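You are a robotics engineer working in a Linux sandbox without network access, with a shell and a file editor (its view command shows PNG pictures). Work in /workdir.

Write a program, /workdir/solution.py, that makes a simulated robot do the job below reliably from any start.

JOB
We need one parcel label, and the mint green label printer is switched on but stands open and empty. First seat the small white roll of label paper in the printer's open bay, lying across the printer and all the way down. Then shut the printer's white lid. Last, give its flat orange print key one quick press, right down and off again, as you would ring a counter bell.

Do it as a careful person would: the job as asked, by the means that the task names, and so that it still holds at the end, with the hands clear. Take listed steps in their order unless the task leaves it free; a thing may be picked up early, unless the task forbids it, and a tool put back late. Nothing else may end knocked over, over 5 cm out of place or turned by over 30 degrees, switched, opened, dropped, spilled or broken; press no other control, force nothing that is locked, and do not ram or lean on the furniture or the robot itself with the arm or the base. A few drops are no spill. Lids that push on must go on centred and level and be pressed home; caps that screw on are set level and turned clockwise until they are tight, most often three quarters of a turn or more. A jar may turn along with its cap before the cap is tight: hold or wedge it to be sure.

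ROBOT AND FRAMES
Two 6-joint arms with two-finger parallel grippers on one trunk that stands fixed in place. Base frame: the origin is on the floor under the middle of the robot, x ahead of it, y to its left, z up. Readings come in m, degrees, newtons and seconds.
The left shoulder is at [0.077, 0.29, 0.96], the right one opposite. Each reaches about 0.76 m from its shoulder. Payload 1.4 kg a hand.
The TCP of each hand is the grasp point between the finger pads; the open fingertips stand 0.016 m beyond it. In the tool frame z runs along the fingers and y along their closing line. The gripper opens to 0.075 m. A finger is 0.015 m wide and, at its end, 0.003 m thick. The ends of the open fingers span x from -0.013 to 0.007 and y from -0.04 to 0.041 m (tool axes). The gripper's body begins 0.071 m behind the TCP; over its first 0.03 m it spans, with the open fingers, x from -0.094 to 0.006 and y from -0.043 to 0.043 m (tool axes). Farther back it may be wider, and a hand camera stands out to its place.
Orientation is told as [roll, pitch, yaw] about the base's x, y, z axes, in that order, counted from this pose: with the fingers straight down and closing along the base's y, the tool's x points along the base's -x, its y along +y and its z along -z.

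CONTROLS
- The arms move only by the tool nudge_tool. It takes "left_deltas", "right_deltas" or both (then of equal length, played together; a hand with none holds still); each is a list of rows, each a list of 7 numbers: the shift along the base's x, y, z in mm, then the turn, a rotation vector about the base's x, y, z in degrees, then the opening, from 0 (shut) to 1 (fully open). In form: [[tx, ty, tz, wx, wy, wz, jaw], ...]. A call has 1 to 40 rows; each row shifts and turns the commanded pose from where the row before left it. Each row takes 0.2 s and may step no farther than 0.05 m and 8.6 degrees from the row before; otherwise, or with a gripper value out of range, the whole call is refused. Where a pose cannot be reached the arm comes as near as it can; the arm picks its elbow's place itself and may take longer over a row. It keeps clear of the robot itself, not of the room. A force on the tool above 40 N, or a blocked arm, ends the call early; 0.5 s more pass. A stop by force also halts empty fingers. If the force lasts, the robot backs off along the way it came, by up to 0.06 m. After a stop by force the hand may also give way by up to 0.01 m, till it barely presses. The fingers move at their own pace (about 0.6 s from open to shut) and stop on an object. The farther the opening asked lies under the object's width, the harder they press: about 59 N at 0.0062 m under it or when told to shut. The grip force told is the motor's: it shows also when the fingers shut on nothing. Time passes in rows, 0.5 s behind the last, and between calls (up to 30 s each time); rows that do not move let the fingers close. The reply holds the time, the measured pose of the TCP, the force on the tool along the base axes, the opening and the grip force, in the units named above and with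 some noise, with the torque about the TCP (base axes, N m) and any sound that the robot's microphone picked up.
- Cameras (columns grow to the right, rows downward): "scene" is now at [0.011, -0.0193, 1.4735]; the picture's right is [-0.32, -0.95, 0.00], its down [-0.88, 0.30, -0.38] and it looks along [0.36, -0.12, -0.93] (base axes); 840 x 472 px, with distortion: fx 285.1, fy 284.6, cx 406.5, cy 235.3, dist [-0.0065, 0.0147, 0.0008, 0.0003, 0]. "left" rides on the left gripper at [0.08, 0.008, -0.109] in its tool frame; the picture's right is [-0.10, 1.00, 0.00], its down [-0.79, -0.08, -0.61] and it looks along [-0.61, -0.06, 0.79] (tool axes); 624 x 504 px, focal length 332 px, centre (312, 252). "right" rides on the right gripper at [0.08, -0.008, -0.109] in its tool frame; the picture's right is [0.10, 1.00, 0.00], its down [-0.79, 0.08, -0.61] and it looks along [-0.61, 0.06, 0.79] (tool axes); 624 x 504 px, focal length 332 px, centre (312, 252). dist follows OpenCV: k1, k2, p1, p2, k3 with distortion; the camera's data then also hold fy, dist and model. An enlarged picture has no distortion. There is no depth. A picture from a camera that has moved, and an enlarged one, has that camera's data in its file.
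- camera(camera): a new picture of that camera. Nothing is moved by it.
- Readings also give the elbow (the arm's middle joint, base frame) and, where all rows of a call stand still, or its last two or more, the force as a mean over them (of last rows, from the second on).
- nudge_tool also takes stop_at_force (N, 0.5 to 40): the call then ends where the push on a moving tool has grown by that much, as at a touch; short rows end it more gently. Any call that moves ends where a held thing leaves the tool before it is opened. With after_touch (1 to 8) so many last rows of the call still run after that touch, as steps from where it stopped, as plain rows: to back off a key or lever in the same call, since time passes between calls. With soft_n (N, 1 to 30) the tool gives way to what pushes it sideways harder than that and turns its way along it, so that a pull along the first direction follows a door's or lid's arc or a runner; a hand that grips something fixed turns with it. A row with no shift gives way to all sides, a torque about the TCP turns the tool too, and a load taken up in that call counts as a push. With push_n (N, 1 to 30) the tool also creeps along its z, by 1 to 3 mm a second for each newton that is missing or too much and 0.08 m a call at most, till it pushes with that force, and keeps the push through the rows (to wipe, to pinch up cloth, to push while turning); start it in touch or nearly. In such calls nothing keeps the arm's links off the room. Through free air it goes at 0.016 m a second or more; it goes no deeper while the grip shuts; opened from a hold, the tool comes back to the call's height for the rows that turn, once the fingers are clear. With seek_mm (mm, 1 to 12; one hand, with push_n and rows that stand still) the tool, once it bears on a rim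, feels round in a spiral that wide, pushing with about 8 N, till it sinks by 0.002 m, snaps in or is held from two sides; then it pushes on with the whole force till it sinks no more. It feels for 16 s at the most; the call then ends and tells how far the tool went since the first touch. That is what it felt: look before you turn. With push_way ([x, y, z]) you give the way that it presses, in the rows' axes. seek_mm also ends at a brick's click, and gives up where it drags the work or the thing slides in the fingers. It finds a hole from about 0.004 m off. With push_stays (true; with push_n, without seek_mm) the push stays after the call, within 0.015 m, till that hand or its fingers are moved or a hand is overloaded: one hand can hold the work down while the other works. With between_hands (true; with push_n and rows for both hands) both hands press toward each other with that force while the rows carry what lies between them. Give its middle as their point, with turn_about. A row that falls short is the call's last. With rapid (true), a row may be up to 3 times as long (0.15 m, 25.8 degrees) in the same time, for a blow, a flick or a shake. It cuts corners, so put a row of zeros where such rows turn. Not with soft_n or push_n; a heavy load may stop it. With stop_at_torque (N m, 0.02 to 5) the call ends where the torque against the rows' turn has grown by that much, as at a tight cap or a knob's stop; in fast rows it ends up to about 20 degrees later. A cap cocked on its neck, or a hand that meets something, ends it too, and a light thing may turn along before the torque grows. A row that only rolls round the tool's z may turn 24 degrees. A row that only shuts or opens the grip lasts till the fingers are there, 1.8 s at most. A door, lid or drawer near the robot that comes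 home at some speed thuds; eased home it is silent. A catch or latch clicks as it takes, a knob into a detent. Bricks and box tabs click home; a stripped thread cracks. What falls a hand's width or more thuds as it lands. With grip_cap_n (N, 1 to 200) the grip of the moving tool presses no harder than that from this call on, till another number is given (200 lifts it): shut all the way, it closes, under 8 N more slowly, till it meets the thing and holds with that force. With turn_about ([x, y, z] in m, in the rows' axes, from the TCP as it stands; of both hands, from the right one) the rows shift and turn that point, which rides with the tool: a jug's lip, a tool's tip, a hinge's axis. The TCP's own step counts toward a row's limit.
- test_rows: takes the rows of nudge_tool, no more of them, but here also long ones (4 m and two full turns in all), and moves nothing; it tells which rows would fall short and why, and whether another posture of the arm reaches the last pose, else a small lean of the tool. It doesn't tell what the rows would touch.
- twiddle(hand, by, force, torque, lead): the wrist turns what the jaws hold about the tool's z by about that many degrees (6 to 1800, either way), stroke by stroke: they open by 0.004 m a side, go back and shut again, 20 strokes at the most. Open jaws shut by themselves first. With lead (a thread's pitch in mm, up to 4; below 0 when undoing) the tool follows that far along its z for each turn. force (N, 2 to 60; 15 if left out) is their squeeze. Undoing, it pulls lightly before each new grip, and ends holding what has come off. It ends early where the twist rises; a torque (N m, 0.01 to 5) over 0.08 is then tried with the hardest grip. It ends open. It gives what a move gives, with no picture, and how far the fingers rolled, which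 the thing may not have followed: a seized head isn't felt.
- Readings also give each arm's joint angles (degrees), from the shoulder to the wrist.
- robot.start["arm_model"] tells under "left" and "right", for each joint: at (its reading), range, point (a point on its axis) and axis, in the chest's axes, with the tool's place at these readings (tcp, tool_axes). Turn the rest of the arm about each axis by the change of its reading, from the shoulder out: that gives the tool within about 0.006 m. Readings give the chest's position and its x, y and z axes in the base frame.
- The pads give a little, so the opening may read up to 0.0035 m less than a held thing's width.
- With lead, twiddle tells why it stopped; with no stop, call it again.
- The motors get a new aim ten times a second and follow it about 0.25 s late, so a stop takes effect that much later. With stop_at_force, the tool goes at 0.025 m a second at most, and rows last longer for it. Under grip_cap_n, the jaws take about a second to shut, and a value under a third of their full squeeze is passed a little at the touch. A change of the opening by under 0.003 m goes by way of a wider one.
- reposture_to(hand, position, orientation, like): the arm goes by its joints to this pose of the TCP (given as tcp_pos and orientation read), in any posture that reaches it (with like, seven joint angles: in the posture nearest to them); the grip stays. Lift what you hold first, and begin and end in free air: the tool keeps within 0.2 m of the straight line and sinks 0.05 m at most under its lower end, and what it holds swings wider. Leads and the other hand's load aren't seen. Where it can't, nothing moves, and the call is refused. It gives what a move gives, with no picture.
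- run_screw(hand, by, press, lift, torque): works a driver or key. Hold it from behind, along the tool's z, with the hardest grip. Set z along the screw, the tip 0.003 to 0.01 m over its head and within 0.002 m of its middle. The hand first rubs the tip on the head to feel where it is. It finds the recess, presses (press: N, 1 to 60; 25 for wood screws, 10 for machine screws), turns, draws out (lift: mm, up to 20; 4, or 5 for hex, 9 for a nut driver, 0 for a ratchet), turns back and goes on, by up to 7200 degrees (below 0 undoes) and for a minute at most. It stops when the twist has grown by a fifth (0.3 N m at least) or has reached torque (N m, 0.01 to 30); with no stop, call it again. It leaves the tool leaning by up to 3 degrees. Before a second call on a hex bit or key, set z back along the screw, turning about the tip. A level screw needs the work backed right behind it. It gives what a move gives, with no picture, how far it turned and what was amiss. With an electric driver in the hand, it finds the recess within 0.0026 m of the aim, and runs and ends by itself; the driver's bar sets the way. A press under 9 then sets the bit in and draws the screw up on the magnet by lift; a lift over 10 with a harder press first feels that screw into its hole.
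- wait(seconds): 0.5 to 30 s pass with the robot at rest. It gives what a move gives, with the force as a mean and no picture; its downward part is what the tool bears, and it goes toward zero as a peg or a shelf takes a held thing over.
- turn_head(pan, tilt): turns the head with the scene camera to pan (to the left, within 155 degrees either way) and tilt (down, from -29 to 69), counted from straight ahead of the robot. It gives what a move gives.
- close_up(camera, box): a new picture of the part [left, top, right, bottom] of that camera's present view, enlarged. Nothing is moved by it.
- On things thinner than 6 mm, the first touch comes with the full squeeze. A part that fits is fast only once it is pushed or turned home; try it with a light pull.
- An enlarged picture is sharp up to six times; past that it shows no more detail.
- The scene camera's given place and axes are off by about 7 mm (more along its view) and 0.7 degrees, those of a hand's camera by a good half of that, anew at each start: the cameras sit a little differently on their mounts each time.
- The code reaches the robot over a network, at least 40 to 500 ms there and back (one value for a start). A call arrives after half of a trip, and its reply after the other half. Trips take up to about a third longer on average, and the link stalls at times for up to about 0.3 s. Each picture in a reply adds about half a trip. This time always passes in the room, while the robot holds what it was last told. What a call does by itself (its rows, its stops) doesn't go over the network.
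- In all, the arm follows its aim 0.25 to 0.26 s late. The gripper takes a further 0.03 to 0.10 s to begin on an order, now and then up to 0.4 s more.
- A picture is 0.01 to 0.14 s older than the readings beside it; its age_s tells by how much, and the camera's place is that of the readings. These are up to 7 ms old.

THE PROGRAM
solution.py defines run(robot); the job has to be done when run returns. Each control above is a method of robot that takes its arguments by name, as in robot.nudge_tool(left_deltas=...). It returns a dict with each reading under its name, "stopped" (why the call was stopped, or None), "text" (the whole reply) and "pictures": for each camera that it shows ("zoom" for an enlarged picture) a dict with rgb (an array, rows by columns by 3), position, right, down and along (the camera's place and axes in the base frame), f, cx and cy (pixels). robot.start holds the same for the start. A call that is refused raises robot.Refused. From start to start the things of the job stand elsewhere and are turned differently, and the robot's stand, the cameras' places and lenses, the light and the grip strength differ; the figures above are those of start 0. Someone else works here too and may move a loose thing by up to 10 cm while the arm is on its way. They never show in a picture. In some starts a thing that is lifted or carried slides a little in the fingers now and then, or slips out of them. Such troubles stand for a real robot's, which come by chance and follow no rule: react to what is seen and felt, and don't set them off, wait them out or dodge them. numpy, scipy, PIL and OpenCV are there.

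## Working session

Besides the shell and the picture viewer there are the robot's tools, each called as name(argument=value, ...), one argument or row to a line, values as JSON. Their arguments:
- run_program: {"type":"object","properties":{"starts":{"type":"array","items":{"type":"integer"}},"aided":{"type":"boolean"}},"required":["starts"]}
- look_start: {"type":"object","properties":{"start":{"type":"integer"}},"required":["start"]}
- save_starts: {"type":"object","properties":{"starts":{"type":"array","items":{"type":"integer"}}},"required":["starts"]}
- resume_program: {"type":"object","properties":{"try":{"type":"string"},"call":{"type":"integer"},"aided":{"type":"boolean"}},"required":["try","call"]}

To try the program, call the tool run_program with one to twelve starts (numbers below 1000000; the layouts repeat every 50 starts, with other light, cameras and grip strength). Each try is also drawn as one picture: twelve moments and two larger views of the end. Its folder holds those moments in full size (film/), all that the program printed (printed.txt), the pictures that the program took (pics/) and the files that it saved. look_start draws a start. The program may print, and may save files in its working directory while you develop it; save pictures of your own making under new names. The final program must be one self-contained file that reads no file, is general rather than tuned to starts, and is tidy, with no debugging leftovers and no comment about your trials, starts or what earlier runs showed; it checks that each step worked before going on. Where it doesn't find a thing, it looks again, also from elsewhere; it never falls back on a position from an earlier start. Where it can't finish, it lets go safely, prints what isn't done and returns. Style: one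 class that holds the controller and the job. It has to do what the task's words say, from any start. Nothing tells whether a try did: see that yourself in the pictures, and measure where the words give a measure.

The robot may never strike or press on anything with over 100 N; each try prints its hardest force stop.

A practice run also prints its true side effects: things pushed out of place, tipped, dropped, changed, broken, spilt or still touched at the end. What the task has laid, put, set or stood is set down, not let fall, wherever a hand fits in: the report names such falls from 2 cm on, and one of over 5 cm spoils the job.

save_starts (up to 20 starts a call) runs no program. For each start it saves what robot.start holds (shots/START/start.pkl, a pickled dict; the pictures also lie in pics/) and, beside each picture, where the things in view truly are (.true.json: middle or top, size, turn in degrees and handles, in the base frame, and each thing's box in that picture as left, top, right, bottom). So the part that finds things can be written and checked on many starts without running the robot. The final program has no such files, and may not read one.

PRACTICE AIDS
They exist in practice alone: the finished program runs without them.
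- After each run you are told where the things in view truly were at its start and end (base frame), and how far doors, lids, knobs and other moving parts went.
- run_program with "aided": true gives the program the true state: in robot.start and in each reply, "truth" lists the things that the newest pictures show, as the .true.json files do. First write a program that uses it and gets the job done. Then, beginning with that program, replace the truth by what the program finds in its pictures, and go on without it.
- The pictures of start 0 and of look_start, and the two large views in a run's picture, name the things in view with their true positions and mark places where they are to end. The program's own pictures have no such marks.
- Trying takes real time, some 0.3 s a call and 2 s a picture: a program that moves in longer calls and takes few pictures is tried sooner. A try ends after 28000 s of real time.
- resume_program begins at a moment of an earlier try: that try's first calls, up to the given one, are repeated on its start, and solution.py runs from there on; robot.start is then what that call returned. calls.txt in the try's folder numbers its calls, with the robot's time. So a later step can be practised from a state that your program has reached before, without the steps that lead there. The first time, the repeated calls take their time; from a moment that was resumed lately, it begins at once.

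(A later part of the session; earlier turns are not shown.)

```bash
cd /workdir; cat p3_vision.py
```

```text
# ---------------------------------------------------------------- vision

View = namedtuple("View", "camera focal centre rgb features clear")
Edges = namedtuple("Edges", "points across contrast")  # places, directions across, colour steps that way (or zeros)
Fit = namedtuple("Fit", "pose match count")  # match: the share of the expected edges that is really there
WORK_AREA = np.array([(0.15, -0.55, DESK_HEIGHT), (0.82, 0.55, DESK_HEIGHT)])  # as far as the arms reach


def features(rgb):
    """Brightness and two hue channels, whose steps depend little on exposure and colour cast."""
    red, green, blue = np.moveaxis(np.log(np.asarray(rgb, np.float32) + 12), -1, 0)
    return np.stack([(red + green + blue) / 5, 2 * (green - red), 1.2 * (blue - green)], -1)


def lit(colour, upness):
    return features(np.asarray(colour) * (0.62 + 0.38 * np.clip(upness, 0, 1))[..., None])


def make_view(picture):
    rgb, focal, centre = picture["rgb"], picture["f"], np.array([picture["cx"], picture["cy"]]) - 0.5
    if "dist" in picture:
        lens = np.array([[focal, 0, centre[0]], [0, picture["fy"], centre[1]], [0, 0, 1]])
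        plain = np.array([[focal, 0, centre[0]], [0, focal, centre[1]], [0, 0, 1]])
        rgb = cv2.undistort(rgb, lens, np.asarray(picture["dist"], float), None, plain)
    axes = Rotation.from_matrix(np.column_stack([picture["right"], picture["down"], picture["along"]]))
    rgb = cv2.GaussianBlur(rgb.astype(np.float32), (0, 0), 0.7)
    return View(pose(picture["position"], axes.as_matrix()), focal, centre, rgb, features(rgb),
                np.ones(rgb.shape[:2], np.uint8))


def project(view, points):
    local = carry(inverse(view.camera), np.atleast_2d(points))
    return view.centre + view.focal * local[..., :2] / np.maximum(local[..., 2:], 0.01)


def on_plane(view, pixels, height):
    """Where the pixels' rays meet the level plane at this height."""
    rays = np.column_stack([(pixels - view.centre) / view.focal, np.ones(len(pixels))]) @ view.camera[:3, :3].T
    eye = view.camera[:3, 3]
    return eye + rays * (height - eye[2]) / np.minimum(rays[:, 2:], -0.05)


def masked(view, solids, margin):
    """The view with the convex hulls of these point sets marked as hidden."""
    hidden = np.zeros_like(view.clear)
    for points in solids:
        outline = np.clip(project(view, points), -5000, 5000).round().astype(np.int32)
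        cv2.fillConvexPoly(hidden, cv2.convexHull(outline), 1)
    return view._replace(clear=view.clear & (1 - cv2.dilate(hidden, np.ones((2 * margin + 1,) * 2, np.uint8))))


def sample(image, pixels):
    pixels = pixels.astype(np.float32)
    return cv2.remap(image, pixels[..., 0], pixels[..., 1], cv2.INTER_LINEAR, borderValue=0)


def box_edges(boxes, eye, spacing=0.003):
    """Points on the edges of the boxes that show from the eye."""
    parts = []
    for index, (frame, half, radius) in enumerate(zip(boxes.frames, boxes.halves, boxes.radii)):
        for k in range(3):
            i, j = (k + 1) % 3, (k + 2) % 3
            run = half[k] - radius - 0.001
            count = int(2 * run / spacing + 0.5)
            if count < 1:
                continue
            places = np.outer((2 * np.arange(count) + 1 - count) / count * run, frame[:3, k]) + frame[:3, 3]
            for a, b in ((1, 1), (1, -1), (-1, 1), (-1, -1)):
                first, second = a * frame[:3, i], b * frame[:3, j]
                parts.append(np.hstack([places + first * half[i] + second * half[j],
                                        np.tile(np.r_[frame[:3, k], first, second, index], (count, 1))]))
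    table = np.vstack(parts)
    sight = table[:, :3] - eye
    facing = np.stack([(sight * table[:, 6:9]).sum(1) < 0, (sight * table[:, 9:12]).sum(1) < 0])
    table, crease = table[facing.any(0)], facing.all(0)[facing.any(0)]
    points, outward, owner = table[:, :3], table[:, 6:9] + table[:, 9:12], table[:, 12].astype(int)
    across = unit(np.cross(points - eye, table[:, 3:6]))
    across *= np.sign((across * outward).sum(1, keepdims=True) + 1e-9)
    distance = np.linalg.norm(points - eye, axis=1)
    looks, own, hidden = [], False, False
    for side in (1, -1):
        reach, box, normal = cast(boxes, eye, unit(points + side * 0.0007 * across - eye))
        met = np.isfinite(reach)
        looks.append(np.where(met[:, None], lit(boxes.colours[box], normal[:, 2]), features(WOOD)))
        own = own | (met & (box == owner))
        hidden = hidden | ((reach < distance - 0.004) & (box != owner))
    contrast = looks[0] - looks[1]
    rounded = points + boxes.radii[owner, None] * (np.where(crease[:, None], unit(outward), across) - outward)
    telling = (np.linalg.norm(contrast[:, 1:], axis=1) > 0.15) | (contrast[:, 0] < -0.15) | crease
    keep = own & ~hidden & telling & (np.linalg.norm(contrast, axis=1) > 0.15)
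    return Edges(rounded[keep], across[keep], contrast[keep])


def roll_edges(eye, up):
    """Points on the outline, the near rim and the core of the roll on the desk, as they show from the eye."""
    angles, radius = np.radians(np.arange(0, 360, 9)), ROLL_RADIUS + ROLL_WRAP
    ring = np.outer(np.cos(angles), Y) + np.outer(np.sin(angles), Z)
    front = ring @ eye > radius
    outside, mantle = features(WOOD), lit(WHITE, ring @ up)
    parts = []
    for end in (1, -1):
        rim = end * ROLL_HALF_LENGTH * X + radius * ring
        across = unit(np.cross(rim - eye, np.cross(X, ring)))
        if end * eye[0] > ROLL_HALF_LENGTH + 0.1 * np.linalg.norm(eye):
            across *= np.sign((across * ring).sum(1, keepdims=True))
            face = lit(WHITE, end * up[0]) - 0.16 * X
            parts.append((rim, across, np.where(front[:, None], mantle, outside) - face))
            core = rim - (radius - CORE_RADIUS) * ring
            parts.append((core[::3], across[::3], np.tile(0.2 * X, (len(core[::3]), 1))))
        else:
            across *= np.sign(end * across[:, :1])
            parts.append((rim[front], across[front], (outside - mantle)[front]))
    toward = unit(eye * (Y + Z))
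    lean = radius / max(np.hypot(eye[1], eye[2]), 1.01 * radius)
    line = np.outer(np.linspace(-0.92, 0.92, 20) * ROLL_HALF_LENGTH, X)
    for side in (1, -1):
        normal = lean * toward + side * np.sqrt(1 - lean ** 2) * np.cross(X, toward)
        parts.append((line + radius * normal, np.tile(normal, (len(line), 1)),
                      np.tile(outside - lit(WHITE, normal @ up), (len(line), 1))))
    return Edges(*map(np.vstack, zip(*parts)))


def some(edges, keep):
    return Edges(*(column[keep] for column in edges))


def printer_shape(lid_angle):
    """A shape gives the edges of a thing at a pose, as they show from an eye in the thing's frame."""
    boxes = printer_boxes(lid_angle)
    return lambda frame, eye: box_edges(boxes, eye)


def roll_on_desk(frame, eye):
    edges = roll_edges(eye, frame[2, :3])
    return some(edges, np.linalg.norm(edges.contrast, axis=1) > 0.15)


def roll_anywhere(frame, eye):
    edges = roll_edges(eye, frame[2, :3])
    return edges._replace(contrast=0 * edges.contrast)


def roll_by_printer(printer, lid_angle):
    boxes = printer_boxes(lid_angle)

    def shape(frame, eye):
        edges, local = roll_anywhere(frame, eye), inverse(printer) @ frame
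        sight = (edges.points - eye) @ local[:3, :3].T
        reach = cast(boxes, carry(local, eye[None])[0], unit(sight))[0]
        return some(edges, reach > np.linalg.norm(sight, axis=1) - 0.001)

    return shape


def finger_shape(opening):
    points, ways = [], []
    for side in (1, -1):
        outline = (FINGER_OUTLINE + opening / 2 * Y) * (1, side, 1)
        for a, b in zip(outline, outline[1:]):
            count = max(1, int(np.linalg.norm(b - a) / 0.0015))
            points += [a + (b - a) * (k + 0.5) / count for k in range(count)]
            ways += [side * (b - a)] * count
    points, contrast = np.array(points), np.tile(features(WOOD) - features(BLACK), (len(points), 1))
    return lambda frame, eye: Edges(points, unit(np.cross(ways, points - eye)), contrast)


def shown(view, shape, frame):
    """The shape's edges for a thing at this pose, with their pixels and normals in the picture."""
    edges = shape(frame, (inverse(frame) @ view.camera)[:3, 3])
    pixels = project(view, carry(frame, edges.points))
    return edges, pixels, unit(project(view, carry(frame, edges.points + 1e-4 * edges.across)) - pixels)


def find_steps(view, pixels, normals, contrast, span):
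    """Along each normal: how far off the expected colour step lies, how strong it is, and whether it can show."""
    offsets = np.arange(-span - 1, span + 2)
    line = pixels[:, None] + offsets[:, None] * normals[:, None]
    steps, clear = np.gradient(sample(view.features, line), axis=1), sample(view.clear, line) > 0
    if contrast.any():
        slope = np.einsum("nkc,nc->nk", steps, contrast) / (contrast ** 2).sum(1, keepdims=True)
    else:
        slope = np.linalg.norm(steps, axis=2) / 0.5
    slope = slope * (clear & np.roll(clear, 1, 1) & np.roll(clear, -1, 1))
    inner = slope[:, 1:-1]
    peaks = np.where((inner >= slope[:, :-2]) & (inner >= slope[:, 2:]), np.minimum(inner, 0.25), 0)
    best = (peaks * np.exp(-0.5 * (offsets[1:-1] / (0.8 * span)) ** 2)).argmax(1)
    # The logarithm pulls a step toward its dark side, so its exact place comes from the plain colours.
    near = offsets[best + 1, None] + np.arange(-3, 4)
    colours = sample(view.rgb, pixels[:, None] + near[..., None] * normals[:, None])
    rise = np.einsum("nkc,nc->nk", colours[:, 2:] - colours[:, :-2], colours[:, 4] - colours[:, 2])
    row, top = np.arange(len(pixels)), rise[:, 1:-1].argmax(1)
    before, at, after = (rise[row, top + k] for k in range(3))
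    shift = np.clip(0.5 * (before - after) / np.minimum(before - 2 * at + after, -1e-6), -0.5, 0.5)
    return near[row, top + 2] + shift, peaks[row, best], clear[:, span - 1:span + 4].all(1)


def refine(view, shape, guess, slack, pivot=None, spans=(10, 6, 4, 3)):
    """Fit a thing's pose to the picture. slack: how far it may shift along and turn about the guess's axes."""
    pivot = guess[:3, 3] if pivot is None else pivot
    slack, axes = np.asarray(slack, float), guess[:3, :3]

    def moved(change):
        spin = turn(axes @ (change * slack)[3:], 1.0)
        return pose(pivot - spin @ pivot + axes @ (change * slack)[:3], spin) @ guess

    change = np.zeros(6)
    for span in spans:
        edges, pixels, normals = shown(view, shape, moved(change))
        if len(pixels) < 12:
            return Fit(guess, 0.0, 0)
        offset, strength, clear = find_steps(view, pixels, normals, edges.contrast, span)
        found = clear & (strength > 0.04)
        size = np.linalg.norm(edges.contrast, axis=1)
        trust = found * np.minimum(strength / 0.15, 1) * np.where(size > 0, np.minimum(size / 0.5, 1), 1)

        def miss(change):
            return ((project(view, carry(moved(change), edges.points)) - pixels) * normals).sum(1) - offset

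        slopes = np.column_stack([(miss(change + 0.01 * step) - miss(change)) * 100 for step in np.eye(6)])
        for scale in (span / 2, span / 3, span / 4, span / 4):
            error = miss(change)
            weight = 0.25 * trust / (1 + (error / scale) ** 2) / max(scale, 1)
            change = change - np.linalg.solve(slopes.T * weight @ slopes + np.eye(6),
                                              slopes.T @ (weight * error) + change)
    agree = found & (np.abs(miss(change)) < 1.5)
    return Fit(moved(change), agree.sum() / max(clear.sum(), 12), int(agree.sum()))


def best_fit(view, shape, guesses, slack, pivot=None):
    return max((refine(view, shape, guess, slack, pivot) for guess in guesses), key=lambda fit: fit.match)


def lid_angle(view, printer):
    def match(angle):
        edges, pixels, normals = shown(view, printer_shape(angle), printer)
        offset, strength, clear = find_steps(view, pixels, normals, edges.contrast, 3)
        return ((strength > 0.04) * np.exp(-0.5 * (offset / 1.2) ** 2))[clear].mean()

    rough = max(np.linspace(0, LID_OPEN, 36), key=match)
    return max(np.clip(rough + np.arange(-2, 3), 0, LID_OPEN), key=match)


def search(view, shape, guess, size, spread, turns, keep=3):
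    """The likeliest poses of a thing of this size within spread of the guess, turned on the desk by any of turns."""
    distance = np.linalg.norm(guess[:3, 3] - view.camera[:3, 3])
    blur = max(1.0, 0.018 * size * view.focal / distance)
    smooth = cv2.GaussianBlur(view.features, (0, 0), blur)
    slopes = np.concatenate([np.gradient(smooth, axis=1), np.gradient(smooth, axis=0)], 2) * 2.5 * blur
    slopes = np.pad(slopes * view.clear[..., None], ((1, 1), (1, 1), (0, 0)))
    span = spread * view.focal / distance
    steps = np.arange(-span, span + 1, max(1.5 * blur, span / 16))
    shifts = np.stack(np.meshgrid(steps, steps), -1).reshape(-1, 2)
    ranked = []
    for angle in turns:
        frame = pose(guess[:3, 3], turn(guess[:3, 2], angle) @ guess[:3, :3])
        edges, pixels, normals = shown(view, shape, frame)
        few = slice(None, None, len(pixels) // 200 + 1)
        expected = (edges.contrast / (edges.contrast ** 2).sum(1, keepdims=True))[few]
        expected = np.hstack([expected * normals[few, :1], expected * normals[few, 1:]]).astype(np.float32)
        at = np.clip(pixels[few] + shifts[:, None] + 1.5, 0, np.array(slopes.shape[1::-1]) - 1).astype(int)
        score = np.clip(np.einsum("snc,nc->sn", slopes[at[..., 1], at[..., 0]], expected), -0.6, 0.6).mean(1)
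        centre = project(view, frame[:3, 3]) + shifts[score.argmax()]
        ranked.append((score.max(), pose(on_plane(view, centre, frame[2, 3])[0], frame[:3, :3])))
    return [frame for _, frame in sorted(ranked, key=lambda entry: -entry[0])[:keep]]


def in_work_area(places):
    return ((places > WORK_AREA[0]) & (places < WORK_AREA[1]))[:, :2].all(1)


def pale_patches(view, height, least, most):
    """Places within reach, nearest first, where something paler than the desk covers least to most square metres."""
    x, y = combinations(np.arange(0.42, 0.8, 0.01), np.arange(-0.3, 0.3, 0.01))
    pixels = project(view, np.column_stack([x, y, np.full(len(x), DESK_HEIGHT)]))[None]
    looks = sample(view.features, pixels)[sample(view.clear, pixels) > 0]
    if not len(looks):
        return []
    desk = np.median(looks, 0)
    pale = (view.features[..., 1] > desk[1] + 0.35) & (view.features[..., 0] > desk[0] + 0.1)
    _, _, stats, centres = cv2.connectedComponentsWithStats(
        cv2.morphologyEx(pale * view.clear, cv2.MORPH_OPEN, np.ones((2, 2), np.uint8)))
    places = on_plane(view, centres[1:], height)
    depths = (places - view.camera[:3, 3]) @ view.camera[:3, 2]
    areas = stats[1:, cv2.CC_STAT_AREA] * (depths / view.focal) ** 2
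    fitting = (areas > least) & (areas < most) & in_work_area(places)
    return sorted(places[fitting], key=lambda place: np.linalg.norm(place - WORK_AREA.mean(0)))


def free_spots(view, nearest, height):
    """Places on bare desk, from this distance ahead of the robot on."""
    x, y = combinations(np.arange(min(nearest, 0.6), 0.66, 0.03), np.arange(-0.3, 0.28, 0.03))
    spots = np.column_stack([x, y, np.full(len(x), height)])
    around = spots[:, None] + np.column_stack(combinations(*[np.linspace(-0.045, 0.045, 13)] * 2, [0]))
    looks = sample(cv2.GaussianBlur(view.features, (0, 0), 1), project(view, around))
    odd = np.abs(looks - np.median(looks, (0, 1))).max(1) > (0.4, 0.3, 0.3)
    return spots[~odd.any(1)]


def inked_share(view, printer):
    """How much of the output tray is dark with print."""
    x, y = combinations(np.arange(116, 152, 0.5), np.arange(-28, 28, 0.5))
    pixels = project(view, carry(printer, np.column_stack([x, y, np.full(len(x), 5.5)]) * MM))[None]
    brightness = sample(view.rgb, pixels)[0].mean(1)[sample(view.clear, pixels)[0] > 0]
    return (brightness < 0.6 * np.median(brightness)).mean() if len(brightness) else 0.0
```

```bash
cd /workdir; cat p4_arm.py p5_plan.py
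```

```text
# ---------------------------------------------------------------- arms

SIDES = {"left": 1, "right": -1}
JOINT_LOW = np.array([-148, -88, 14, -88, 2, -118.0])  # the elbow is straight at 14 degrees
JOINT_HIGH = np.array([173, 118, 175, 88, 178, 118.0])
SHOULDER_OFFSET, UPPER_ARM, WRIST_LINK = 0.02, 0.264, 0.074
FOREARM, FOREARM_KINK = np.hypot(0.245, 0.06), np.arctan2(0.06, 0.245)
WRIST_TO_TCP = np.array([0.044, 0, 0.1663])
JOINT_STIFFNESS = np.array([80, 80, 80, 10, 10, 10])  # N m per radian


def arm_base(hand):
    return np.array([0.06, 0.3 * SIDES[hand], 0.96])


def joints_for(hand, tools):
    """The six joint angles for poses of the tool; a pose too far away gets a straight elbow."""
    x, z = tools[..., :3, 0], tools[..., :3, 2]
    wrist = tools[..., :3, 3] - tools[..., :3, :3] @ WRIST_TO_TCP - arm_base(hand)
    swing = np.arctan2(wrist[..., 1], wrist[..., 0])
    cos, sin = np.cos(swing), np.sin(swing)
    pitch = np.arctan2(z[..., 0] * cos + z[..., 1] * sin, -z[..., 2])
    out = np.hypot(wrist[..., 0], wrist[..., 1]) - SHOULDER_OFFSET - WRIST_LINK * np.sin(pitch)
    up = wrist[..., 2] + WRIST_LINK * np.cos(pitch)
    bend = np.arccos(np.clip((out ** 2 + up ** 2 - UPPER_ARM ** 2 - FOREARM ** 2) / (2 * UPPER_ARM * FOREARM), -1, 1))
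    shoulder = np.arctan2(out, up) - np.arctan2(FOREARM * np.sin(bend), UPPER_ARM + FOREARM * np.cos(bend))
    elbow = bend + FOREARM_KINK
    back = -np.stack([np.cos(pitch) * cos, np.cos(pitch) * sin, np.sin(pitch)], -1)
    roll = np.arctan2((np.cross(back, x) * z).sum(-1), (back * x).sum(-1))
    sideways = np.arcsin(np.clip(z[..., 1] * cos - z[..., 0] * sin, -1, 1))
    side = SIDES[hand]
    return np.degrees(np.stack([-side * swing, shoulder, elbow, np.pi - pitch - shoulder - elbow,
                                np.pi / 2 + side * sideways, -side * roll], -1))


def tool_at(hand, joints):
    """The tool's poses for rows of joint angles."""
    side = SIDES[hand]
    swing, shoulder, elbow, flex, sideways, roll = np.moveaxis(np.asarray(joints, float), -1, 0)
    chain = pose(arm_base(hand), turn(Z, -side * swing))
    chain = chain @ pose(SHOULDER_OFFSET * X, turn(Y, shoulder)) @ pose(UPPER_ARM * Z, turn(Y, elbow - 90))
    chain = chain @ pose((0.245, 0, 0.06), turn(Y, flex - 90)) @ pose(-WRIST_LINK * Z, turn(X, side * (sideways - 90)))
    return chain @ pose(rotation=turn(Z, side * roll) @ DOWN) @ pose(WRIST_TO_TCP)


def levers(hand, tools):
    """How far the fingertips sink for each radian that a joint turns."""
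    nudged = tool_at(hand, joints_for(hand, tools)[..., None, :] + np.vstack([np.zeros(6), 0.1 * np.eye(6)]))
    heights = carry(nudged, FINGERTIP[None])[..., 0, 2]
    return (heights[..., :1] - heights[..., 1:]) / np.radians(0.1)


def joint_room(hand, tools):
    """How many degrees the nearest joint is from its end; an almost straight elbow counts as near it."""
    joints = joints_for(hand, tools)
    room = np.minimum(joints - JOINT_LOW, JOINT_HIGH - joints)
    room[..., 2] = np.minimum((joints[..., 2] - JOINT_LOW[2] - 8) * 0.35, JOINT_HIGH[2] - joints[..., 2])
    return room.min(-1)


def strain(hand, tools):
    """The cost of holding each series of poses (last axis but two): lean and nearness to the joints' ends."""
    room = joint_room(hand, tools).min(-1)
    lean = np.degrees(np.arccos(np.clip(-tools[..., 2, 2], -1, 1))).max(-1)
    return np.where(room < 1, np.inf, (lean / 30) ** 2 + (np.maximum(11 - room, 0) / 4) ** 2)


def clearance(tools, points, printer, boxes):
    """For each pose of the tool: the least distance of its points from the printer, and from the desk."""
    local = carry(inverse(printer) @ tools, points)
    near = (np.abs(local - (0.04, 0, 0)) < (0.16, 0.09, 0.175)).all(-1)
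    distance = np.full(near.shape, 0.04)
    if near.any():
        distance[near] = np.minimum(distance_to(boxes, local[near]), 0.04)
    return distance.min(-1), local[..., 2].min(-1)


def tightness(distance, least, ample):
    """A cost that is zero at an ample distance, 6 at the least distance and infinite below it."""
    return np.where(distance < least, np.inf, 6 * (np.maximum(ample - distance, 0) / (ample - least)) ** 2)


def cheapest(costs, further_costs, limit=np.inf, batch=16, patience=None):
    """Index and size of the least sum of costs and further_costs(indices), which is asked as seldom as can be."""
    order, best = np.argsort(costs)[:patience], (None, limit)
    for first in range(0, len(order), batch):
        chosen = order[first:first + batch]
        chosen = chosen[costs[chosen] < best[1]]
        if not len(chosen):
            break
        totals = costs[chosen] + further_costs(chosen)
        if totals.min() < best[1]:
            best = chosen[totals.argmin()], totals.min()
    return best if best[0] is not None else (None, np.inf)


def joint_way(hand, corners, step=0.04):
    """Poses along straight joint moves through the corners, each within one row of the one before."""
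    poses = []
    for a, b in zip(corners, corners[1:]):
        fine = tool_at(hand, np.linspace(a, b, 9))
        distance, angle = np.max([gap(p, q) for p, q in zip(fine, fine[1:])], 0) * 8
        count = int(np.ceil(max(distance / step, angle / 7.5, 1e-6)))
        poses.append(tool_at(hand, np.linspace(a, b, count + 1)[1:]))
    return np.concatenate(poses)


def eased(way):
    """Rows of joint angles from the first one on, in smaller steps where the elbow is almost straight."""
    pace = np.interp(np.minimum(way[1:, 2], way[:-1, 2]), (30, 50), (0.8, 12))
    counts = np.ceil(np.abs(np.diff(way[:, 2])) / pace + 1e-6).astype(int)
    return np.vstack([np.linspace(a, b, count + 1)[1:] for a, b, count in zip(way, way[1:], counts)])


def route(hand, start, goal, points, printer, boxes):
    """A way through free air: straight in the joints, or over points above the two ends."""
    def raised(tool):
        inward = unit((arm_base(hand) - tool[:3, 3]) * (1, 1, 0))
        shifts = [up * Z + back * inward for up, back in
                  ((0, 0), (0.03, 0), (0.06, 0), (0.1, 0), (0.05, 0.04), (0.1, 0.06), (0.15, 0.05), (0.15, 0.12))]
        shifts += [-0.05 * tool[:3, 2], -0.1 * tool[:3, 2]]
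        return np.clip(joints_for(hand, shifted(tool, np.array(shifts))), JOINT_LOW + 2, JOINT_HIGH - 2)

    def free(tools):
        return np.minimum(*clearance(tools, points, printer, boxes))

    firsts, lasts = raised(start), raised(goal)
    corners = [[firsts[0], a, b, lasts[0]] for a in firsts for b in lasts]
    lengths = np.array([np.linalg.norm(np.diff(tool_at(hand, c)[:, :3, 3], axis=0), axis=1).sum() for c in corners])
    at_start, at_goal = free(np.array([start, goal]))

    def crowding(chosen):
        way = joint_way(hand, corners[chosen[0]], 0.015)
        wanted = np.minimum(at_start + 0.3 * np.linalg.norm(way[:, :3, 3] - start[:3, 3], axis=1),
                            at_goal + 0.3 * np.linalg.norm(way[:, :3, 3] - goal[:3, 3], axis=1))
        return np.array([40 * max((np.minimum(wanted - 0.003, 0.035) - free(way)).max(), 0)])

    return corners[cheapest(lengths, crowding, batch=1)[0]]


# ---------------------------------------------------------------- grasps

Plan = namedtuple("Plan", "cost hand pose grip", defaults=(np.inf, None, None, None))  # grip: the roll in the tool's frame
SLANTS = (0, 5, 10, 15, 20, 25, 30, 35, 40, 45, -10, -20)  # above 0 the camera's side of the hand is the lower one
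SEAT = np.array([0, 0, 0.012 + ROLL_RADIUS])
PICK_OPENING, NARROW_OPENING, RELEASE_OPENING = 0.052, 0.043, 0.038
GRIP_DEPTHS = (0.0105, 0.008, 0.006)
PICK_LOOKS, SEAT_LOOKS = (0.085, 0.035), (0.062, 0.029)  # how far above its goal the hand stops to look
TAP_LOOKS = (0.04, 0.012)
PUSH_START = 0.04  # how far above the start of its sweep the hand arrives
KEY, TRAY = np.array([77, 28, 67.4]) * MM, np.array([134, 0, 5]) * MM


def resting_poses():
    """Ways in which the roll may lie in the bay: seated, beside its seat, on one guide, or askew on the rails."""
    rows = [(0, 0, 27.5, 90, 0), (0, 0, 27.5, 84, 0), (0, 0, 27.5, 96, 0)]
    rows += [(x, 0, 30, yaw, 0) for x in (-21, -13, 13, 21) for yaw in (82, 98)]
    rows += [(x, side * y, z, 90, side * tilt) for x in (-10, 0, 10) for side in (1, -1) for y, z, tilt in ((3, 39, 29), (10, 42, 36))]
    rows += [(0, y, 30.5, yaw, 0) for y in (-8, 0, 8) for yaw in (-40, -20, 0, 20, 40)]
    table = np.array(rows, float)
    return pose(table[:, :3] * MM, turn(Z, table[:, 3]) @ turn(-Y, table[:, 4]))


RESTING_POSES = resting_poses()


def is_seated(roll):
    return (np.abs(roll[:3, 3] - SEAT) < (0.007, 0.007, 0.005)).all() and abs(roll[1, 0]) > np.cos(np.radians(12))


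def grip_for(slant, depth):
    """A grip across the roll, the fingers slanted along it and their ends this deep beyond its axis."""
    depth = depth - 0.0055 * np.abs(np.sin(np.radians(slant)))
    along = depth * np.tan(np.radians(22 - slant))
    return pose(FINGERTIP, turn(Y, slant)) @ pose(-np.multiply.outer(along, X) - np.multiply.outer(depth, Z))


def backed(tools, distances):
    """The tool's poses drawn back along the fingers."""
    return tools[..., None, :, :] @ pose(-np.multiply.outer(distances, Z))


def lifted(tools, heights, up=Z):
    return shifted(tools[..., None, :, :], np.multiply.outer(heights, up))


def lying(frame, up):
    """The frame turned as little as needed for its x to lie square to up, with its z against up."""
    x = unit(frame[:3, 0] - up * (frame[:3, 0] @ up))
    return pose(frame[:3, 3], np.column_stack([x, np.cross(x, up), -up]))


def in_bay(roll, printer):
    return np.linalg.norm((inverse(printer) @ roll)[:2, 3]) < 0.045


def pick_opening(roll, printer):
    return NARROW_OPENING if in_bay(roll, printer) else PICK_OPENING


def plan_pick(hand, slant, roll, printer, lid, limit=40):
    """The tool's pose for taking the roll from where it lies, with the fingers slanted so."""
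    flip, lean, depth = combinations((0, 180), np.arange(-32, 33, 4), GRIP_DEPTHS)
    roll, grips = lying(roll, printer[:3, 2]), grip_for(slant, depth)
    tools = roll @ pose(rotation=turn(Z, flip) @ turn(X, lean)) @ inverse(grips)
    ways = backed(tools, np.r_[0, PICK_LOOKS])
    costs = strain(hand, ways) + (GRIP_DEPTHS[0] - depth) / 0.002
    if costs.min() > limit:
        return Plan()
    points, boxes = hand_points(pick_opening(roll, printer)), printer_boxes(lid)
    over_desk = ROLL_RADIUS - (carry(tools, points) - roll[:3, 3]).dot(roll[:3, 2]).max(-1)
    best, cost = cheapest(costs + tightness(over_desk, -0.002, 0.0045), lambda chosen: tightness(
        clearance(ways[chosen], points, printer, boxes)[0].min(-1), 0.001, 0.02), limit)
    return Plan() if best is None else Plan(cost, hand, tools[best], grips[best])


def plan_laying(hand, grip, spots, taker, slant, printer, lid, limit=40):
    """The roll's pose on one of the spots of the desk, where the taker can grasp it with its fingers slanted so."""
    spot, yaw, lean = combinations(range(len(spots)), np.arange(0, 360, 20), (0, -12, 12, -24, 24))
    rolls = pose(spots[spot] + ROLL_RADIUS * Z, turn(Z, yaw) @ DOWN @ turn(X, lean))
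    ways = backed(rolls @ inverse(grip), np.r_[0, PICK_LOOKS])
    takes = backed(rolls[::5, None] @ pose(rotation=turn(Z, (0, 0, 0, 180, 180, 180)) @ turn(X, (-16, 0, 16) * 2))
                   @ inverse(grip_for(slant, GRIP_DEPTHS[0])), np.r_[0, PICK_LOOKS])
    costs = strain(hand, ways) + np.repeat(strain(taker, takes).min(1), 5)

    def trouble(chosen):
        from_printer, from_desk = clearance(ways[chosen[0]], hand_points(PICK_OPENING), printer, printer_boxes(lid))
        taking = plan_pick(taker, slant, rolls[chosen[0]], printer, lid).cost
        return np.array([tightness(from_printer.min(), 0.015, 0.035) + tightness(from_desk[0], -0.002, 0.0045) + taking / 2])

    best, cost = cheapest(costs, trouble, limit, batch=1, patience=150)
    return Plan() if best is None else Plan(cost, hand, rolls[best], grip)


def plan_seating(hand, grip, printer, limit=40):
    """Where in the printer's frame the roll is let go: on the bay's floor, or as little above it as reach allows."""
    flip, lean, back, height = combinations((90, -90), np.arange(-12, 52, 3), (0, 0.004, 0.008),
                                            (0, 0.004, 0.008, 0.012, 0.016, 0.022, 0.03))
    rolls = pose(SEAT + np.outer(height, Z) - np.outer(back, X), turn(Y, lean) @ turn(Z, flip) @ DOWN)
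    tools = printer @ rolls @ inverse(grip)
    ways = lifted(tools, np.r_[0, SEAT_LOOKS], printer[:3, 2])
    points, boxes = hand_points(RELEASE_OPENING), printer_boxes(LID_OPEN, backing=0.04)
    points = points[points[:, 2] < 0.004]
    costs = strain(hand, ways) + back / 0.008 + height / 0.005 + (height / 0.012) ** 2
    best, cost = cheapest(costs, lambda chosen: tightness(
        clearance(tools[chosen], points, printer, boxes)[0], 0, 0.006), limit)
    return Plan() if best is None else Plan(cost, hand, rolls[best], grip)


def leanings(hand, point):
    """A spread of the tool's orientations for work at this point."""
    out = point - arm_base(hand)
    pitch, sideways, roll = combinations(np.arange(0, 81, 8), (-30, -15, 0, 15, 30), np.arange(-105, 106, 15))
    return turn(Z, np.degrees(np.arctan2(out[1], out[0]))) @ turn(Y, -pitch) @ turn(X, sideways) @ turn(Z, roll) @ DOWN


def tip_at(points, rotations):
    return pose(points, rotations) @ pose(-FINGERTIP)


def lid_limit(points, margin=0.0):
    """The widest angle of the lid that these points in the printer's frame leave room for."""
    x, y, z = np.moveaxis(points - HINGE, -1, 0)
    reach, angle, limit = np.hypot(x, z), np.degrees(np.arctan2(z, x)), 180.0
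    angle = np.where(angle < -90, angle + 360, angle)
    for near, far, _, half_width, _, height in np.array([box[:6] for box in LID_BOXES]) * MM:
        swept = (reach > near - margin) & (reach < far + margin) & (np.abs(y) < half_width + margin)
        lead = np.degrees(np.arcsin(np.minimum((height + margin) / (reach + 1e-9), 1)))
        limit = np.minimum(limit, np.where(swept, angle - lead, 180).min(-1))
    return limit


def plan_push(hand, printer, lid, goal, limit=40):
    """The poses, in the printer's frame, by which the shut fingers sweep the lid from its angle down to the goal."""
    rotations = printer[:3, :3].T @ leanings(hand, carry(printer @ lid_frame(lid), 0.06 * X[None])[0])
    which, across, radius, lead = combinations(range(len(rotations)), (-0.04, -0.03, 0.03, 0.04), (0.06, 0.068), (14, 24, 36))
    angles = np.linspace(lid + lead, goal, 7, axis=1)
    tips = carry(lid_frame(angles), (np.outer(radius, X) + np.outer(across, Y))[:, None, None])[:, :, 0]
    ways = tip_at(tips, rotations[which, None])
    ways = np.concatenate([shifted(ways[:, :1], PUSH_START * Z), ways], 1)
    costs = strain(hand, printer @ ways) + (radius - 0.06) / 0.008 + (np.abs(across) - 0.03) / 0.01 + lead / 40
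    points, body = hand_points(0), printer_boxes(None)
    fingers = points[:, 2] > -0.05

    def trouble(index):
        local = carry(ways[index], points)
        pushed = lid_limit(local[1:, fingers]).clip(0, lid)
        jerky = np.diff(pushed) < 2.2 * np.diff(angles[index])
        if jerky.any() or (lid_limit(local[1:, ~fingers], 0.01) < pushed).any():
            return np.inf
        return tightness(np.min(clearance(ways[index, -3:], points[points[:, 2] < 0.01], pose(), body)), 0.003, 0.012)

    def troubles(chosen):
        free = lid_limit(carry(ways[chosen, :2], points[fingers]), 0.006).min(1) > lid
        return np.array([trouble(index) if behind else np.inf for index, behind in zip(chosen, free)])

    best, cost = cheapest(costs, troubles, limit)
    return Plan() if best is None else Plan(cost, hand, ways[best])


def plan_tap(hand, printer, limit=40):
    """The tool's pose, in the printer's frame, with the ends of the shut fingers on the print key.

    The fingers lean, so that the wrist gives way and cushions the key's stop; an upright hand bounces off it.
    """
    rotations = printer[:3, :3].T @ leanings(hand, carry(printer, KEY[None])[0])
    points = hand_points(0)
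    ends = carry(pose(rotation=rotations), points[points[:, 2] > 0.012])
    weights = np.exp((ends[..., 2:].min(1, keepdims=True) - ends[..., 2:]) / 0.001)
    tools = pose(KEY - (weights * ends).sum(1) / weights.sum(1), rotations)
    cushion = np.linalg.norm(levers(hand, printer @ tools)[:, 3:], axis=1)
    costs = strain(hand, printer @ lifted(tools, np.r_[-0.01, TAP_LOOKS])) + tightness(cushion, 0.07, 0.14)
    best, cost = cheapest(costs, lambda chosen: tightness(np.minimum(
        *clearance(tools[chosen], points[points[:, 2] < 0], pose(), printer_boxes(0))), 0.004, 0.014), limit)
    return Plan() if best is None else Plan(cost, hand, tools[best])


def plan_look(hand, point, printer, lid, limit=40):
    """The tool's pose from which its camera looks steeply down on the point."""
    rotations = leanings(hand, point)
    which, distance = combinations(range(len(rotations)), (0.11, 0.14, 0.17))
    tools = pose(point, rotations[which]) @ pose(-np.outer(distance, Z))
    sight = unit(point - carry(tools, HAND_CAMERA[None])[:, 0])
    costs = strain(hand, tools[:, None]) + (np.degrees(np.arccos(-sight[:, 2])) / 10) ** 2 + distance / 0.05
    points, boxes = hand_points(FULL_OPENING), printer_boxes(lid)
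    best, cost = cheapest(costs, lambda chosen: tightness(
        np.minimum(*clearance(tools[chosen], points, printer, boxes)), 0.028, 0.04), limit)
    return Plan() if best is None else Plan(cost, hand, tools[best])


def standoff(hand, tool, points, printer, lid):
    """A pose near this one from which the hand can look at the printer without coming close to it."""
    back, up = combinations(np.arange(0, 0.13, 0.03), np.arange(0, 0.13, 0.03))
    wanted = joints_for(hand, shifted(backed(tool, back), np.outer(up, Z)))
    tools = tool_at(hand, np.clip(wanted, JOINT_LOW + (3, 3, 10, 3, 3, 3), JOINT_HIGH - 3))
    room = np.minimum(*clearance(tools, points, printer, printer_boxes(lid)))
    return tools[np.argmin(np.linalg.norm(tools[:, :3, 3] - tool[:3, 3], axis=1) + 6 * np.maximum(0.038 - room, 0))]


def best_plan(planner, hands, *arguments, limit=40):
    """The cheapest of the plans that the planner makes for these hands."""
    best = Plan()
    for hand in hands:
        best = min(best, planner(hand, *arguments, limit=min(best.cost, limit)), key=lambda plan: plan.cost)
    return best
```

```bash
cd /workdir; cat p9_dev.py lv.py rep.py dbg.py mkdev.sh
```

```text
import pickle as _pk, time as _tm
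np.set_printoptions(precision=1, suppress=True, linewidth=170)
_Base = LabelJob
_LOG = []
_lines = ['']
_truth = {}
def _say(*a):
    _lines.append(' '.join(map(str, a)))
_print = print
def print(*a):
    _say('!!', *a)
_best_fit = best_fit
def best_fit(*a, **k):
    f = _best_fit(*a, **k); _lines[-1] += f' <{f.match:.2f}/{f.count}>'; return f
_inked = inked_share
def inked_share(v, p):
    s = _inked(v, p); _say('INK', round(float(s), 4)); return s
class _Robot:
    def __init__(s, r): s.r, s.start, s.Refused = r, r.start, r.Refused
    def __getattr__(s, n):
        def call(**k):
            out = getattr(s.r, n)(**k)
            if n in ('camera', 'close_up'):
                t = out.get('truth') or []
                _truth.clear(); _truth.update({x['name']: x for x in (t['things'] if isinstance(t, dict) else t)})
            return out
        return call
class LabelJob(_Base):
    def follow(self, hand, poses, **o):
        before = self.aim[hand]
        try: super().follow(hand, poses, **o)
        finally:
            r = self.reading; t = self.tool(hand); p = poses[-1]
            _LOG.append(dict(kind='move', hand=hand, start=before, poses=np.array(poses), tool=t, opts=o, reading={k: v for k, v in r.items() if k != 'pictures'}))
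            extra = [l[:110] for l in r['text'].split('\n') if not l.startswith(('left_', 'right_', 'chest', 'head', 'time', 'left joints', 'right joints', 'stops so far', 'stopped in'))]
            _say(f"  t{r['time_s']} {hand[0]} n{len(poses)} d", np.round((p[:3, 3] - before[:3, 3]) * 1e3).astype(int), 'Fz', r[hand + '_ft_force'][2], 'op', r[hand + '_opening'], 'e', round(r[hand + '_joint angles'][3]), (r['stopped'] or '')[:90], extra or '')
    def steer(self, hand, poses, *a, **k):
        m = super().steer(hand, poses, *a, **k); _lines[-1] += ' miss ' + str(m * 1e3); return m
    def zoom(self, *a, **k):
        v = super().zoom(*a, **k); self._log(v, 'zoom', None); return v
    def head_views(self, *a):
        for v in super().head_views(*a):
            self._log(v, 'head', None); yield v
    def _log(self, v, hand, tool):
        _LOG.append(dict(kind='view', hand=hand, camera=v.camera, focal=v.focal, centre=v.centre, rgb=cv2.imencode('.png', v.rgb.round().astype(np.uint8))[1], clear=cv2.imencode('.png', v.clear)[1], tool=tool, grip=self.grip if hand == self.holder else None, lid=self.lid, t=self.reading['time_s'], printer=self.printer, truth=dict(_truth), opening=self.reading.get(hand + '_opening')))
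        _say('view', sum(l['kind'] == 'view' for l in _LOG) - 1, hand, round(self.mount_match.get(hand, 0), 2) or '')
    def hand_view(self, hand):
        v = super().hand_view(hand); self._log(v, hand, self.tool(hand)); return v
    def note(self, what, f, show=True, **k):
        _LOG.append(dict(kind=what, pose=f, **k))
        if show: _lines[-1] += f' {what} {f[:3, 3] * 1e3} y{heading(f):.1f} {np.degrees(f[2, :2])}'
    def true_roll(self):
        if 'thermal label roll' in _truth and 'printer roll bay' in _truth:
            b = _truth['printer roll bay']; d = np.array(_truth['thermal label roll']['centre']) - (*b['top'][:2], 0.75)
            y = b['yaw'] - 90; y += 180 * round((heading(self.printer) - y) / 180)
            return 'true ' + str(turn(Z, -y) @ d * 1e3)
        return ''
    def see_printer(self, hand, *a, **k):
        super().see_printer(hand, *a, **k); f = self.printer; self.note('printer', f)
        if hand == self.holder:
            r = inverse(f) @ self.tool(hand) @ self.grip; _say('    ROLL', r[:3, 3] * 1e3, np.degrees(r[[0, 2], 0]), self.true_roll())
        else: _lines[-1] += ' tip ' + str(carry(inverse(f) @ self.tool(hand), FINGERTIP[None])[0] * 1e3)
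    def see_roll(self, *a, **k):
        f = super().see_roll(*a, **k); self.note('roll', f); return f
    def see_roll_in_bay(self, *a, **k):
        f = super().see_roll_in_bay(*a, **k)
        if f is not None: self.note('seated', f, False, printer=self.printer); g = inverse(self.printer) @ f; _say('    BAY', g[:3, 3] * 1e3, np.degrees(g[[0, 2], 0]), self.seated, self.true_roll())
        return f
    def see_grip(self, hand, *a, **k):
        r = super().see_grip(hand, *a, **k); self.note('grip', self.grip); _lines[-1] += '' if r else ' UNSEEN'; return r
    def survey(self, *a, **k):
        super().survey(*a, **k); self.note('head printer', self.printer, lid=self.lid); _lines[-1] += f' lid {self.lid}'
    def spot_roll(self, *a, **k):
        f = super().spot_roll(*a, **k)
        if f is not None: self.note('head roll', f)
        return f
def _wrap(name):
    def f(self, *a, **k):
        _say('==', name, *[x for x in a if isinstance(x, (str, int))]); return getattr(_Base, name)(self, *a, **k)
    setattr(LabelJob, name, f)
for _n in ('pick', 'seat', 'lay_down', 'shut_lid', 'tap_key', 'peer_at'): _wrap(_n)
def run(robot):
    job = LabelJob(_Robot(robot))
    try:
        job.run()
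    finally:
        _pk.dump(_LOG, open('log.pkl', 'wb')); open('dev.txt', 'w').write('\n'.join(_lines) + '\n')
# usage: lv.py run [view indices] -> v/lv.png
from dbg import *
run=glob.glob(f'/workdir/runs/{sys.argv[1]}*')[0]
L=pickle.load(open(run+'/log.pkl','rb'))
views=[]
for l in L:
    if l['kind']=='view': views.append((l,[]))
    elif views and l['kind'] in('printer','roll','grip','seated','head printer','head roll'): views[-1][1].append(l)
def getview(l):
    rgb=cv2.imdecode(l['rgb'],1).astype(np.float32)
    return View(l['camera'],l['focal'],l['centre'],rgb,features(rgb),cv2.imdecode(l['clear'],0))
if __name__=='__main__':
    idx=[int(a) for a in sys.argv[2].split(',')] if len(sys.argv)>2 else range(len(views))
    k=float(sys.argv[3]) if len(sys.argv)>3 else 1
    ims=[]
    for i in idx:
        l,fs=views[i];v=getview(l);rgb=v.rgb.astype(np.uint8)
        im=cv2.resize(rgb[:,:,::-1],None,fx=k,fy=k,interpolation=cv2.INTER_CUBIC)
        for f in fs:
            if f['kind'].endswith('printer'): overlay(rgb,v,printer_shape(f.get('lid',l['lid'])),f['pose'],k,False,im)
            if f['kind'] in('roll','head roll'): overlay(rgb,v,roll_on_desk,f['pose'],k,False,im)
            if f['kind']=='seated': overlay(rgb,v,roll_by_printer(f['printer'],l['lid']),f['pose'],k,False,im)
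            if f['kind']=='grip': overlay(rgb,v._replace(clear=np.ones_like(v.clear)),roll_anywhere,l['tool']@f['pose'],k,False,im)
        cv2.putText(im,str(i),(5,20),0,0.7,(0,255,255),2);ims.append(im)
    mont(ims,min(3,len(ims)) if k<=1 else min(2,len(ims)),'/workdir/v/lv.png')
# usage: rep.py run  -> one-line digest per try
import sys,glob,re
for r in sorted(glob.glob(f'/workdir/runs/{sys.argv[1]}*'),key=lambda r:int(r.split('start')[1])):
    try: L=open(r+'/dev.txt').read().split('\n')
    except Exception: print(r,'no dev.txt'); continue
    out=[]
    for l in L:
        if l.startswith('=='): out.append(l[3:].replace('right','R').replace('left','L').replace(' ',''))
        if l.startswith('!!'): out.append('['+l[3:].replace('Setback: ','')+']')
        if l.startswith('INK'): out.append(l)
        if 'BAY' in l: out.append(re.sub(r' +',' ',l.strip()))
        if 'UNSEEN' in l: out.append('UNSEEN')
        m=re.search(r"heard: ([^']*)",l)
        if m: out.append('<'+m.group(1)+'>')
        if 'stopped in' in l: out.append('STOP('+('force' if 'force on' in l else 'left' if 'left the' in l else 'other')+')')
        if 'out of reach' in l and not l.startswith('!!'): out.append('REACH')
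    t=[l for l in L if l.startswith('  t')]
    print(r.split('start')[1],t[-1].split()[0] if t else '',' '.join(out))
import pickle,json,time,sys,glob
exec(''.join(open(f).read() for f in sorted(glob.glob('/workdir/p[1-5]_*.py'))))
np.set_printoptions(precision=4,suppress=True,linewidth=170)
from mk import mont
from lib import truth,from_rpy
def overlay(rgb,view,shape,frame,k=2,crop=True,im=None):
    if im is None: im=cv2.resize(rgb[:,:,::-1],None,fx=k,fy=k,interpolation=cv2.INTER_CUBIC)
    e,px,n=shown(view,shape,frame);off,st,cl=find_steps(view,px,n,e.contrast,3)
    for p,o,s,c in zip(px,off,st,cl):
        col=(255,0,0) if not c else (0,160,0) if (s>0.04 and abs(o)<1.5) else (0,0,255)
        cv2.circle(im,tuple(np.clip((p+0.5)*k*16-8,-1e6,1e6).astype(int)),16,col,-1,cv2.LINE_AA,4)
    if crop:
        lo=np.maximum(px.min(0)*k-20,0).astype(int);hi=(px.max(0)*k+20).astype(int);im=im[lo[1]:hi[1],lo[0]:hi[0]]
    return im
cd /workdir; cat p[1-6]_*.py p9_dev.py $1 > solution.py; python3 -c "import ast;ast.parse(open('solution.py').read())"
```

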